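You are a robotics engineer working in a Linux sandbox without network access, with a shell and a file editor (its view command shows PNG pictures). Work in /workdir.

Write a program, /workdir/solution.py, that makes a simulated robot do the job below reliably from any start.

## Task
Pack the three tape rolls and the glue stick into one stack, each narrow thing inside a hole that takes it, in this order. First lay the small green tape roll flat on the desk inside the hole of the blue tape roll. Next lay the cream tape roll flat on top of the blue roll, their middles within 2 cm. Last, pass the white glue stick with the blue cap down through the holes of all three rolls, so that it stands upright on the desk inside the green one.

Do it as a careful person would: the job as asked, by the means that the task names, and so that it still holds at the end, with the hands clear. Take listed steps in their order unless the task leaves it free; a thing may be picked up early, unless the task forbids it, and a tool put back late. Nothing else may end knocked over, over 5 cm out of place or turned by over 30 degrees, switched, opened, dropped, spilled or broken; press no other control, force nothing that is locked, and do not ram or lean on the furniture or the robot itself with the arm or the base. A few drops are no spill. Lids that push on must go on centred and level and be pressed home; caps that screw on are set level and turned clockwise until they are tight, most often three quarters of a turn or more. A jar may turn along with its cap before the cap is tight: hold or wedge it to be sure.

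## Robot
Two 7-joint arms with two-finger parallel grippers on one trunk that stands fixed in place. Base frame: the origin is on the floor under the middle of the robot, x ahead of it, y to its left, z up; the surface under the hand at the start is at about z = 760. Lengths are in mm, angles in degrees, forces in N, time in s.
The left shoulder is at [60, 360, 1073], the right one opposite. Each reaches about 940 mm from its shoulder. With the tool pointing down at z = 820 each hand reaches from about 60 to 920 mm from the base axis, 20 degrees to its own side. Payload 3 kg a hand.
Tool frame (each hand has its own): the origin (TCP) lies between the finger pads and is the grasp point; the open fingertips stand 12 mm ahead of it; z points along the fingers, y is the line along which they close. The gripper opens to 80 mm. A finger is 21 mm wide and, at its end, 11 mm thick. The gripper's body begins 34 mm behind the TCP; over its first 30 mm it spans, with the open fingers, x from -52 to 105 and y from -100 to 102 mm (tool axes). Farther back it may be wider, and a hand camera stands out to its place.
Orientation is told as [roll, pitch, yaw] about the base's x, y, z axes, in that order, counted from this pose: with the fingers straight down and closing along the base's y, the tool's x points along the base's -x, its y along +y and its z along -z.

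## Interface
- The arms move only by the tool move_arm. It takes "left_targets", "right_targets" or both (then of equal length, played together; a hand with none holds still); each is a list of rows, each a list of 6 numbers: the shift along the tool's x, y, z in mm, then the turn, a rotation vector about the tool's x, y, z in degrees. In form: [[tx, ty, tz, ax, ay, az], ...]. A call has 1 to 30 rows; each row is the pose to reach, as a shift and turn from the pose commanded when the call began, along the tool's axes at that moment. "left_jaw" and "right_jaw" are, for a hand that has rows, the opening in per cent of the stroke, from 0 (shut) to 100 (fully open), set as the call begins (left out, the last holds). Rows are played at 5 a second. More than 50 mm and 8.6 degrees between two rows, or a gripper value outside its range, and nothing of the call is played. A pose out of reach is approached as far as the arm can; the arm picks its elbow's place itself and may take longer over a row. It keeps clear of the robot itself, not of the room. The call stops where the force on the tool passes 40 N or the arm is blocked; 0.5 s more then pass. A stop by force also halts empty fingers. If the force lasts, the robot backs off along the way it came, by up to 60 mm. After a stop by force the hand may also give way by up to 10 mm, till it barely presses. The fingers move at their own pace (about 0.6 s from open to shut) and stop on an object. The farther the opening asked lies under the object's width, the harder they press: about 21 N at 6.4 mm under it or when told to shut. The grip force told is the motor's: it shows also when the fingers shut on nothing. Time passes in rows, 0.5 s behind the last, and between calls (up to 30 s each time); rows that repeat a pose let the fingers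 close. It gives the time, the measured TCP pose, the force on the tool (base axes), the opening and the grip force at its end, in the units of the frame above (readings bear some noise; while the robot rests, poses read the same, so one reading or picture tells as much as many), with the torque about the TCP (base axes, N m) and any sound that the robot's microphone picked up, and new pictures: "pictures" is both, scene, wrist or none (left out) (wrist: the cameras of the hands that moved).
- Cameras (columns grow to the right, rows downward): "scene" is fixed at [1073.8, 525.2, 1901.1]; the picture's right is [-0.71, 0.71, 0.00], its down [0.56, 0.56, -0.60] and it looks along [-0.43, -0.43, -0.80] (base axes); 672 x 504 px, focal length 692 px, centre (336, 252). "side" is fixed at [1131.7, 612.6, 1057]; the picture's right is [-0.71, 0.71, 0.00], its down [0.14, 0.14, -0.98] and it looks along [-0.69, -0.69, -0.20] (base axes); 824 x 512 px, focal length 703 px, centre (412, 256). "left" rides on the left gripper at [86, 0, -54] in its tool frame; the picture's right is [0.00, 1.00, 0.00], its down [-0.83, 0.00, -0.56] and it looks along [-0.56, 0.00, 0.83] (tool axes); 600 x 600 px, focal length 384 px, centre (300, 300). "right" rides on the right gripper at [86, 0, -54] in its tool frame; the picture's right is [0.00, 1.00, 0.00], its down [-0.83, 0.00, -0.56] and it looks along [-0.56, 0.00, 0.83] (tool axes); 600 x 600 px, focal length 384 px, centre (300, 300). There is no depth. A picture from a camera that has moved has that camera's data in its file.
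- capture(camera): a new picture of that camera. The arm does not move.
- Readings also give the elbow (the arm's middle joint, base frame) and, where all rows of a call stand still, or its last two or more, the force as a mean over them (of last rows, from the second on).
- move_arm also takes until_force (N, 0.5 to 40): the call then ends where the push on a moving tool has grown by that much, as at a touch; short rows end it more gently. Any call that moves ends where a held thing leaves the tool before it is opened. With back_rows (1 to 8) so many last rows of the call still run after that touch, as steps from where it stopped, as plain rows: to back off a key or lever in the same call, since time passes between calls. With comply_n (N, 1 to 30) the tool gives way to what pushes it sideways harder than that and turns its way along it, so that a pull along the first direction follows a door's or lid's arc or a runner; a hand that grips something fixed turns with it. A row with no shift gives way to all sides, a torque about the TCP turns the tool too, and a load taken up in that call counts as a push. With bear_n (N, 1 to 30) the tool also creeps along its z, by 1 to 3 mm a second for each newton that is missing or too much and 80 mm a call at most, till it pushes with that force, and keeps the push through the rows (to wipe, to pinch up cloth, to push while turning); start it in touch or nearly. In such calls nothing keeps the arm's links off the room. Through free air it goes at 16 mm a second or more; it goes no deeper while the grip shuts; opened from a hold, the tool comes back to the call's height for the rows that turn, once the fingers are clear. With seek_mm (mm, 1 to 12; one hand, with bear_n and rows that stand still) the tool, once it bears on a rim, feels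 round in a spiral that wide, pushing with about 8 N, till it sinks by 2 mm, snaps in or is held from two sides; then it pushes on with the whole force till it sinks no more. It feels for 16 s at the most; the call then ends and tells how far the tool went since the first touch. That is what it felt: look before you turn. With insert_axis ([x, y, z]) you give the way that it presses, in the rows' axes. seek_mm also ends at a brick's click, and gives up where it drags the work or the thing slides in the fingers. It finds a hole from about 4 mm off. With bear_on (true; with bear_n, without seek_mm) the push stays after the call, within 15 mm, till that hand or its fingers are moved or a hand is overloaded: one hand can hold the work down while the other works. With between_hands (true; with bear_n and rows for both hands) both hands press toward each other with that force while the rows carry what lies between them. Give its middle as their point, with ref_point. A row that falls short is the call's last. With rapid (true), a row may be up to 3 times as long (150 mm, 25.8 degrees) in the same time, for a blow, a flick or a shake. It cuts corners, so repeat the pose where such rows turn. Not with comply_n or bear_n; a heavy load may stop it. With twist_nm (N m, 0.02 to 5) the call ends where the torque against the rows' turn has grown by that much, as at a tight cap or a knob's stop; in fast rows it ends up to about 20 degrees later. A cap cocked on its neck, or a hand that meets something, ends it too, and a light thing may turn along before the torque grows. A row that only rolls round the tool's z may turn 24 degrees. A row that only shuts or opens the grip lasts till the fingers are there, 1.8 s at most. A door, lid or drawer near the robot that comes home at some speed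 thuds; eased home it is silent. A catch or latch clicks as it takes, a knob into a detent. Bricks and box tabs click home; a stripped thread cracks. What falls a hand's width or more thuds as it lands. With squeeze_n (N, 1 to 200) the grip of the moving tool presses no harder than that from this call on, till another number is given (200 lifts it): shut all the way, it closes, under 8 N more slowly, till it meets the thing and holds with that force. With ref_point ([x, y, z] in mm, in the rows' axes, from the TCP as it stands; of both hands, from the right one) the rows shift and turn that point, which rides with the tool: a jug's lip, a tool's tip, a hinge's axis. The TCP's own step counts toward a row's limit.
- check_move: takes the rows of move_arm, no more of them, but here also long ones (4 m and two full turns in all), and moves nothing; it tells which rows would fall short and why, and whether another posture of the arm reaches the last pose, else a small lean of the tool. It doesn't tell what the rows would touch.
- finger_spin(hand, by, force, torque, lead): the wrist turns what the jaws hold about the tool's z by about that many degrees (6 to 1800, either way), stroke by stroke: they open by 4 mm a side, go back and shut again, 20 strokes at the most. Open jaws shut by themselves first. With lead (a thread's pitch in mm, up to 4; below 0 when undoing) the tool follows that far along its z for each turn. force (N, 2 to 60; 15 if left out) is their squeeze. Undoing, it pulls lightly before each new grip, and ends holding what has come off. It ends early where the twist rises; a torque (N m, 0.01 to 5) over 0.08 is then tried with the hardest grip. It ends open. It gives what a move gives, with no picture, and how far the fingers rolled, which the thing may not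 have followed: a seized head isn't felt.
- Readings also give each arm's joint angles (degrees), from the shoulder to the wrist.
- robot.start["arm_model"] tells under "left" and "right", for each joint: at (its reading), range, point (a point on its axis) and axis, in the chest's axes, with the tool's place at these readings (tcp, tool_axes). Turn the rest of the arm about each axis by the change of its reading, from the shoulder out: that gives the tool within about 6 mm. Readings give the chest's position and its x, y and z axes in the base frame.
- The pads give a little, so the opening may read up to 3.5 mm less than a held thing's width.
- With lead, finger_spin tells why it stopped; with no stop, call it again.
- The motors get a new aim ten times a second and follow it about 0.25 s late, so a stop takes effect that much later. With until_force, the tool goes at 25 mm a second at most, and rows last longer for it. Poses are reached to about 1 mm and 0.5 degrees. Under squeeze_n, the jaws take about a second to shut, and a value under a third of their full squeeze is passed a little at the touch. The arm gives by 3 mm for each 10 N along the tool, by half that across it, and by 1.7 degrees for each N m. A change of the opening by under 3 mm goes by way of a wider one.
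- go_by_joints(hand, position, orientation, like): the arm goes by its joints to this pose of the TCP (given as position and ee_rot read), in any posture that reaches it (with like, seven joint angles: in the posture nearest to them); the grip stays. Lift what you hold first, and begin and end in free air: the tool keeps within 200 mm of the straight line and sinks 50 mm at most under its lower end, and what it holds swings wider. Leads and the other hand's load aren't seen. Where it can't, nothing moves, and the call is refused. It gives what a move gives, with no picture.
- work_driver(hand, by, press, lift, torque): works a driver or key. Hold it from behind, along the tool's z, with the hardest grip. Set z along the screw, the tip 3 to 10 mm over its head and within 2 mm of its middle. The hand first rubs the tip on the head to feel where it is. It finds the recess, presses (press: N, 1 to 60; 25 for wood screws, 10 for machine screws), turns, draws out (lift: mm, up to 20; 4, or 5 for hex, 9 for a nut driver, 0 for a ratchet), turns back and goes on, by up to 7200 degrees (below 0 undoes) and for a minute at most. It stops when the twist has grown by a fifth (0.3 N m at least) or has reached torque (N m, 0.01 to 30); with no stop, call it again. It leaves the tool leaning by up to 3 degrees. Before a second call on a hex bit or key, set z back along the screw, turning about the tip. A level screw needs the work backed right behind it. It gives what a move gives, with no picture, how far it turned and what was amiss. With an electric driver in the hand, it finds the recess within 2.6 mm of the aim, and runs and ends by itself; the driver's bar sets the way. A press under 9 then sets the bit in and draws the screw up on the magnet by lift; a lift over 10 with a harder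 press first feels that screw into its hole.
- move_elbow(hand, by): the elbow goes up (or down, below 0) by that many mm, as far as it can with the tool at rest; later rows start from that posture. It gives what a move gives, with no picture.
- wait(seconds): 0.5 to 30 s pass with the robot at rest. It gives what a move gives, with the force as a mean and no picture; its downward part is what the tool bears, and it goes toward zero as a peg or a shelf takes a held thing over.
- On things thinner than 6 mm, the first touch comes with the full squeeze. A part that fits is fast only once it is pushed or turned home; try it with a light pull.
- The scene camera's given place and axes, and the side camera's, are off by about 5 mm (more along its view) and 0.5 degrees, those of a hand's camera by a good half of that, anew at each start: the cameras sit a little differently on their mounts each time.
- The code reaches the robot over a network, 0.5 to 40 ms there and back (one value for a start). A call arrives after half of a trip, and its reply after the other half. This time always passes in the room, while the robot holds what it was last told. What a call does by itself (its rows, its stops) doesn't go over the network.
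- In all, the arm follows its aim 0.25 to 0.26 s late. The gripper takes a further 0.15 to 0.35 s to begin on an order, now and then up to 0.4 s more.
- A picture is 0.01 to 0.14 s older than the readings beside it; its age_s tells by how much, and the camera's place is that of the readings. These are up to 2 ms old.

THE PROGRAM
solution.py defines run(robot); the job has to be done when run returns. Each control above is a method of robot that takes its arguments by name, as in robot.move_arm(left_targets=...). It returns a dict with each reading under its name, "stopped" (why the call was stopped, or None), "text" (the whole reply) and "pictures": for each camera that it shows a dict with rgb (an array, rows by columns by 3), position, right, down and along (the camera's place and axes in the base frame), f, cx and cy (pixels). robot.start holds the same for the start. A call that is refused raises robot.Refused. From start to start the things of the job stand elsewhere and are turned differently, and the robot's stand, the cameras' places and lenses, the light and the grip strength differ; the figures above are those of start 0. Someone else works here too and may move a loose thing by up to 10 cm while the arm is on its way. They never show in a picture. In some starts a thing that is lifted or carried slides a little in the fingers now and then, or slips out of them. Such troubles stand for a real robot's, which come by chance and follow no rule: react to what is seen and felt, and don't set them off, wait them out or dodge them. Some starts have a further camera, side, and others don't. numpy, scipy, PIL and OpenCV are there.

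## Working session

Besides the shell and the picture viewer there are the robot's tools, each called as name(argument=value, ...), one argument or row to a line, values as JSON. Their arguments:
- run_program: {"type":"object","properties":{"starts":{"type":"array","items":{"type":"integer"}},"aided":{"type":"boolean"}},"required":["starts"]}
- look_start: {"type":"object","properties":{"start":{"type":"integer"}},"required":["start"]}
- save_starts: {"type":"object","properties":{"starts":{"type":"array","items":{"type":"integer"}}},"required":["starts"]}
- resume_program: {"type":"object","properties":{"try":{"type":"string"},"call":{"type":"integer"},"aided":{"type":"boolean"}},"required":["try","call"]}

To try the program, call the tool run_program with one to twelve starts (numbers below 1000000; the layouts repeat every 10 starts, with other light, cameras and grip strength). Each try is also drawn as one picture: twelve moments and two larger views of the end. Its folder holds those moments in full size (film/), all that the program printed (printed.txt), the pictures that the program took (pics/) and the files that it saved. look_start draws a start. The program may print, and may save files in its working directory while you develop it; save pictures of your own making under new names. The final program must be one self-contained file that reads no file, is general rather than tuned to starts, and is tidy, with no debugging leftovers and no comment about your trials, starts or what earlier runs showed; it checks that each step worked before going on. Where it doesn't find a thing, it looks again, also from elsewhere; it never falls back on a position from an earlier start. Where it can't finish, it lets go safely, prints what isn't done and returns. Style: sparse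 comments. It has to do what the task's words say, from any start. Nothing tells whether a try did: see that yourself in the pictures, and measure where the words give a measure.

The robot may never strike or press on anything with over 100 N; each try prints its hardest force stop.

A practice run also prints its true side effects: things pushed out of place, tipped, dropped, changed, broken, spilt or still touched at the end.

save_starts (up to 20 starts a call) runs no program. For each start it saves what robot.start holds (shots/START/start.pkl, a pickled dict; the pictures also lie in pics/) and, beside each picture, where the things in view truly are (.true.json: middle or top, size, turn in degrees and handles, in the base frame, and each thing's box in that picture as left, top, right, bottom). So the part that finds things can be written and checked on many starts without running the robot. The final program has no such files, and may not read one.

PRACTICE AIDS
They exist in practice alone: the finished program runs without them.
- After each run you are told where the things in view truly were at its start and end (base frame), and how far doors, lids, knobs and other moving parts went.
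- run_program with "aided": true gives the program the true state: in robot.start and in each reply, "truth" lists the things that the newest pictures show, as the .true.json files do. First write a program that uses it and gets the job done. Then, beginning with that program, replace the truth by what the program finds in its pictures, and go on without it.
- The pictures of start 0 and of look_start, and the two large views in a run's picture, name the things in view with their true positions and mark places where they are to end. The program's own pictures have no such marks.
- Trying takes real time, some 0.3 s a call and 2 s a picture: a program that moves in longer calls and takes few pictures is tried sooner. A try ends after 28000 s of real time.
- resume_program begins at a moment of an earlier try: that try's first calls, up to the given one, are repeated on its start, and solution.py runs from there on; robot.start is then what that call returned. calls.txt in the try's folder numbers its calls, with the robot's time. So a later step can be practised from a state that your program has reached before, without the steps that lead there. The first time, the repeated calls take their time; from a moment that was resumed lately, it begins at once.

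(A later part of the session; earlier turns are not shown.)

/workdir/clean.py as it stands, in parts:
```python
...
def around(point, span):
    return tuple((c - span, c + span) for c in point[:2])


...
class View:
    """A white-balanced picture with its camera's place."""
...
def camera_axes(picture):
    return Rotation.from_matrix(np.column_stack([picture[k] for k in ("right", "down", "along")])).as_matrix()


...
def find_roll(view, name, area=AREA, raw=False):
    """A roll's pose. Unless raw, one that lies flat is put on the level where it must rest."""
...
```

```bash
cd /workdir && cat > t16.py <<'E'
import json,glob,os,numpy as np
from PIL import Image
from clean import *
for d,b in (('runs/017_start109',(734,-50)),('runs/018_start112',(654,-85)),('runs/023_start128',(585,-19))):
    print(d); shown=0; rows=[]
    for f in sorted(glob.glob(d+'/pics/*.json')):
        n=os.path.basename(f)[:-5]
        if 'scene' in n or 'side' in n or not 28<=int(n[:3])<=70: continue
        p=json.load(open(f)); p['rgb']=np.array(Image.open(f[:-5]+'.png').convert('RGB'))
        A=camera_axes(p); M=np.column_stack([[0,1,0],[-.827,0,-.562],[-.562,0,.827]])
        R=A@M.T; tcp=np.array(p['position'])-R@[86,0,-54]
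        r=find_roll(View(p),'blue',around(b,170))
        print('  ',n,'tcp',np.round(tcp),'blue',None if r is None else np.round(r.point[:2]))
E
python3 t16.py 2>/dev/null; grep -c "left the fingers\|isn't in the fingers" runs/01[678]_*/printed.txt runs/02[23]_*/printed.txt | grep -v ":0"; cat runs/01[678]_*/printed.txt runs/02[23]_*/printed.txt | sort | uniq -c; for d in runs/01[678]_* runs/02[23]_*; do md5sum < $d/solution.py; done | sort | uniq -c; md5sum solution.py; grep -n "open(\|truth\|import " solution.py
```

```text
runs/017_start109
   028_left tcp [720. 227. 897.] blue None
   032_left tcp [735. 225. 897.] blue None
   034_left tcp [734. 221. 809.] blue None
   038_left tcp [735. 221. 777.] blue None
   042_left tcp [732. -51. 857.] blue [735. -45.]
   045_left tcp [734. -50. 815.] blue [752.  37.]
   048_left tcp [734. -50. 857.] blue [757.  42.]
   050_left tcp [754.  33. 857.] blue [756.  37.]
   054_left tcp [754.  34. 816.] blue [752.  37.]
   059_left tcp [755.  33. 795.] blue [752.  37.]
   062_left tcp [755.  33. 912.] blue [755.  37.]
   067_right tcp [ 676. -311.  895.] blue None
runs/018_start112
   029_left tcp [655. -65. 907.] blue [654. -87.]
   031_left tcp [636. -77. 897.] blue [655. -86.]
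   035_left tcp [623.  49. 897.] blue [655. -87.]
   040_left tcp [621.  49. 808.] blue None
   044_left tcp [621.  46. 776.] blue None
   047_left tcp [655. -87. 856.] blue [655. -86.]
   051_left tcp [654. -85. 815.] blue [583. -29.]
   053_left tcp [655. -84. 857.] blue [583. -29.]
   056_left tcp [584. -30. 858.] blue [585. -31.]
   060_left tcp [583. -31. 815.] blue [586. -32.]
   065_left tcp [582. -29. 794.] blue [586. -32.]
   068_left tcp [580. -29. 913.] blue [584. -31.]
runs/023_start128
   029_left tcp [570. -10. 897.] blue [588. -17.]
   033_left tcp [542. 121. 897.] blue [587. -17.]
   037_left tcp [542. 117. 809.] blue None
   040_left tcp [543. 118. 776.] blue None
   044_left tcp [587. -17. 857.] blue [586. -16.]
   048_left tcp [586. -20. 816.] blue [583.  60.]
   050_left tcp [586. -20. 857.] blue [583.  59.]
   052_left tcp [583.  55. 857.] blue [583.  58.]
   056_left tcp [582.  56. 816.] blue [583.  58.]
   061_left tcp [583.  55. 794.] blue [584.  58.]
   064_left tcp [581.  56. 912.] blue [583.  59.]
   070_right tcp [ 605. -412.  895.] blue None
runs/017_start107/printed.txt:1
runs/018_start110/printed.txt:1
runs/018_start111/printed.txt:1
runs/022_start120/printed.txt:2
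runs/023_start124/printed.txt:1
     30 Done: the rolls are stacked and the glue stick stands inside them.
      3 Trying again: the cream roll isn't where it was.
      2 Trying again: the cream roll left the fingers.
      4 Trying again: the glue stick left the fingers.
      1 Trying again: the green roll isn't seen where it was.
     10 Trying again: the green roll isn't where it was.
      2 Trying again: the right arm fell short.
     30 3b5a5b2a8b55a5d0183ff93fa685973b  -
3b5a5b2a8b55a5d0183ff93fa685973b  solution.py
2:from collections import Counter, namedtuple
3:from itertools import product
5:import cv2
6:import numpy as np
7:from scipy import ndimage
8:from scipy.optimize import least_squares
9:from scipy.spatial.distance import cdist
10:from scipy.spatial.transform import Rotation
```

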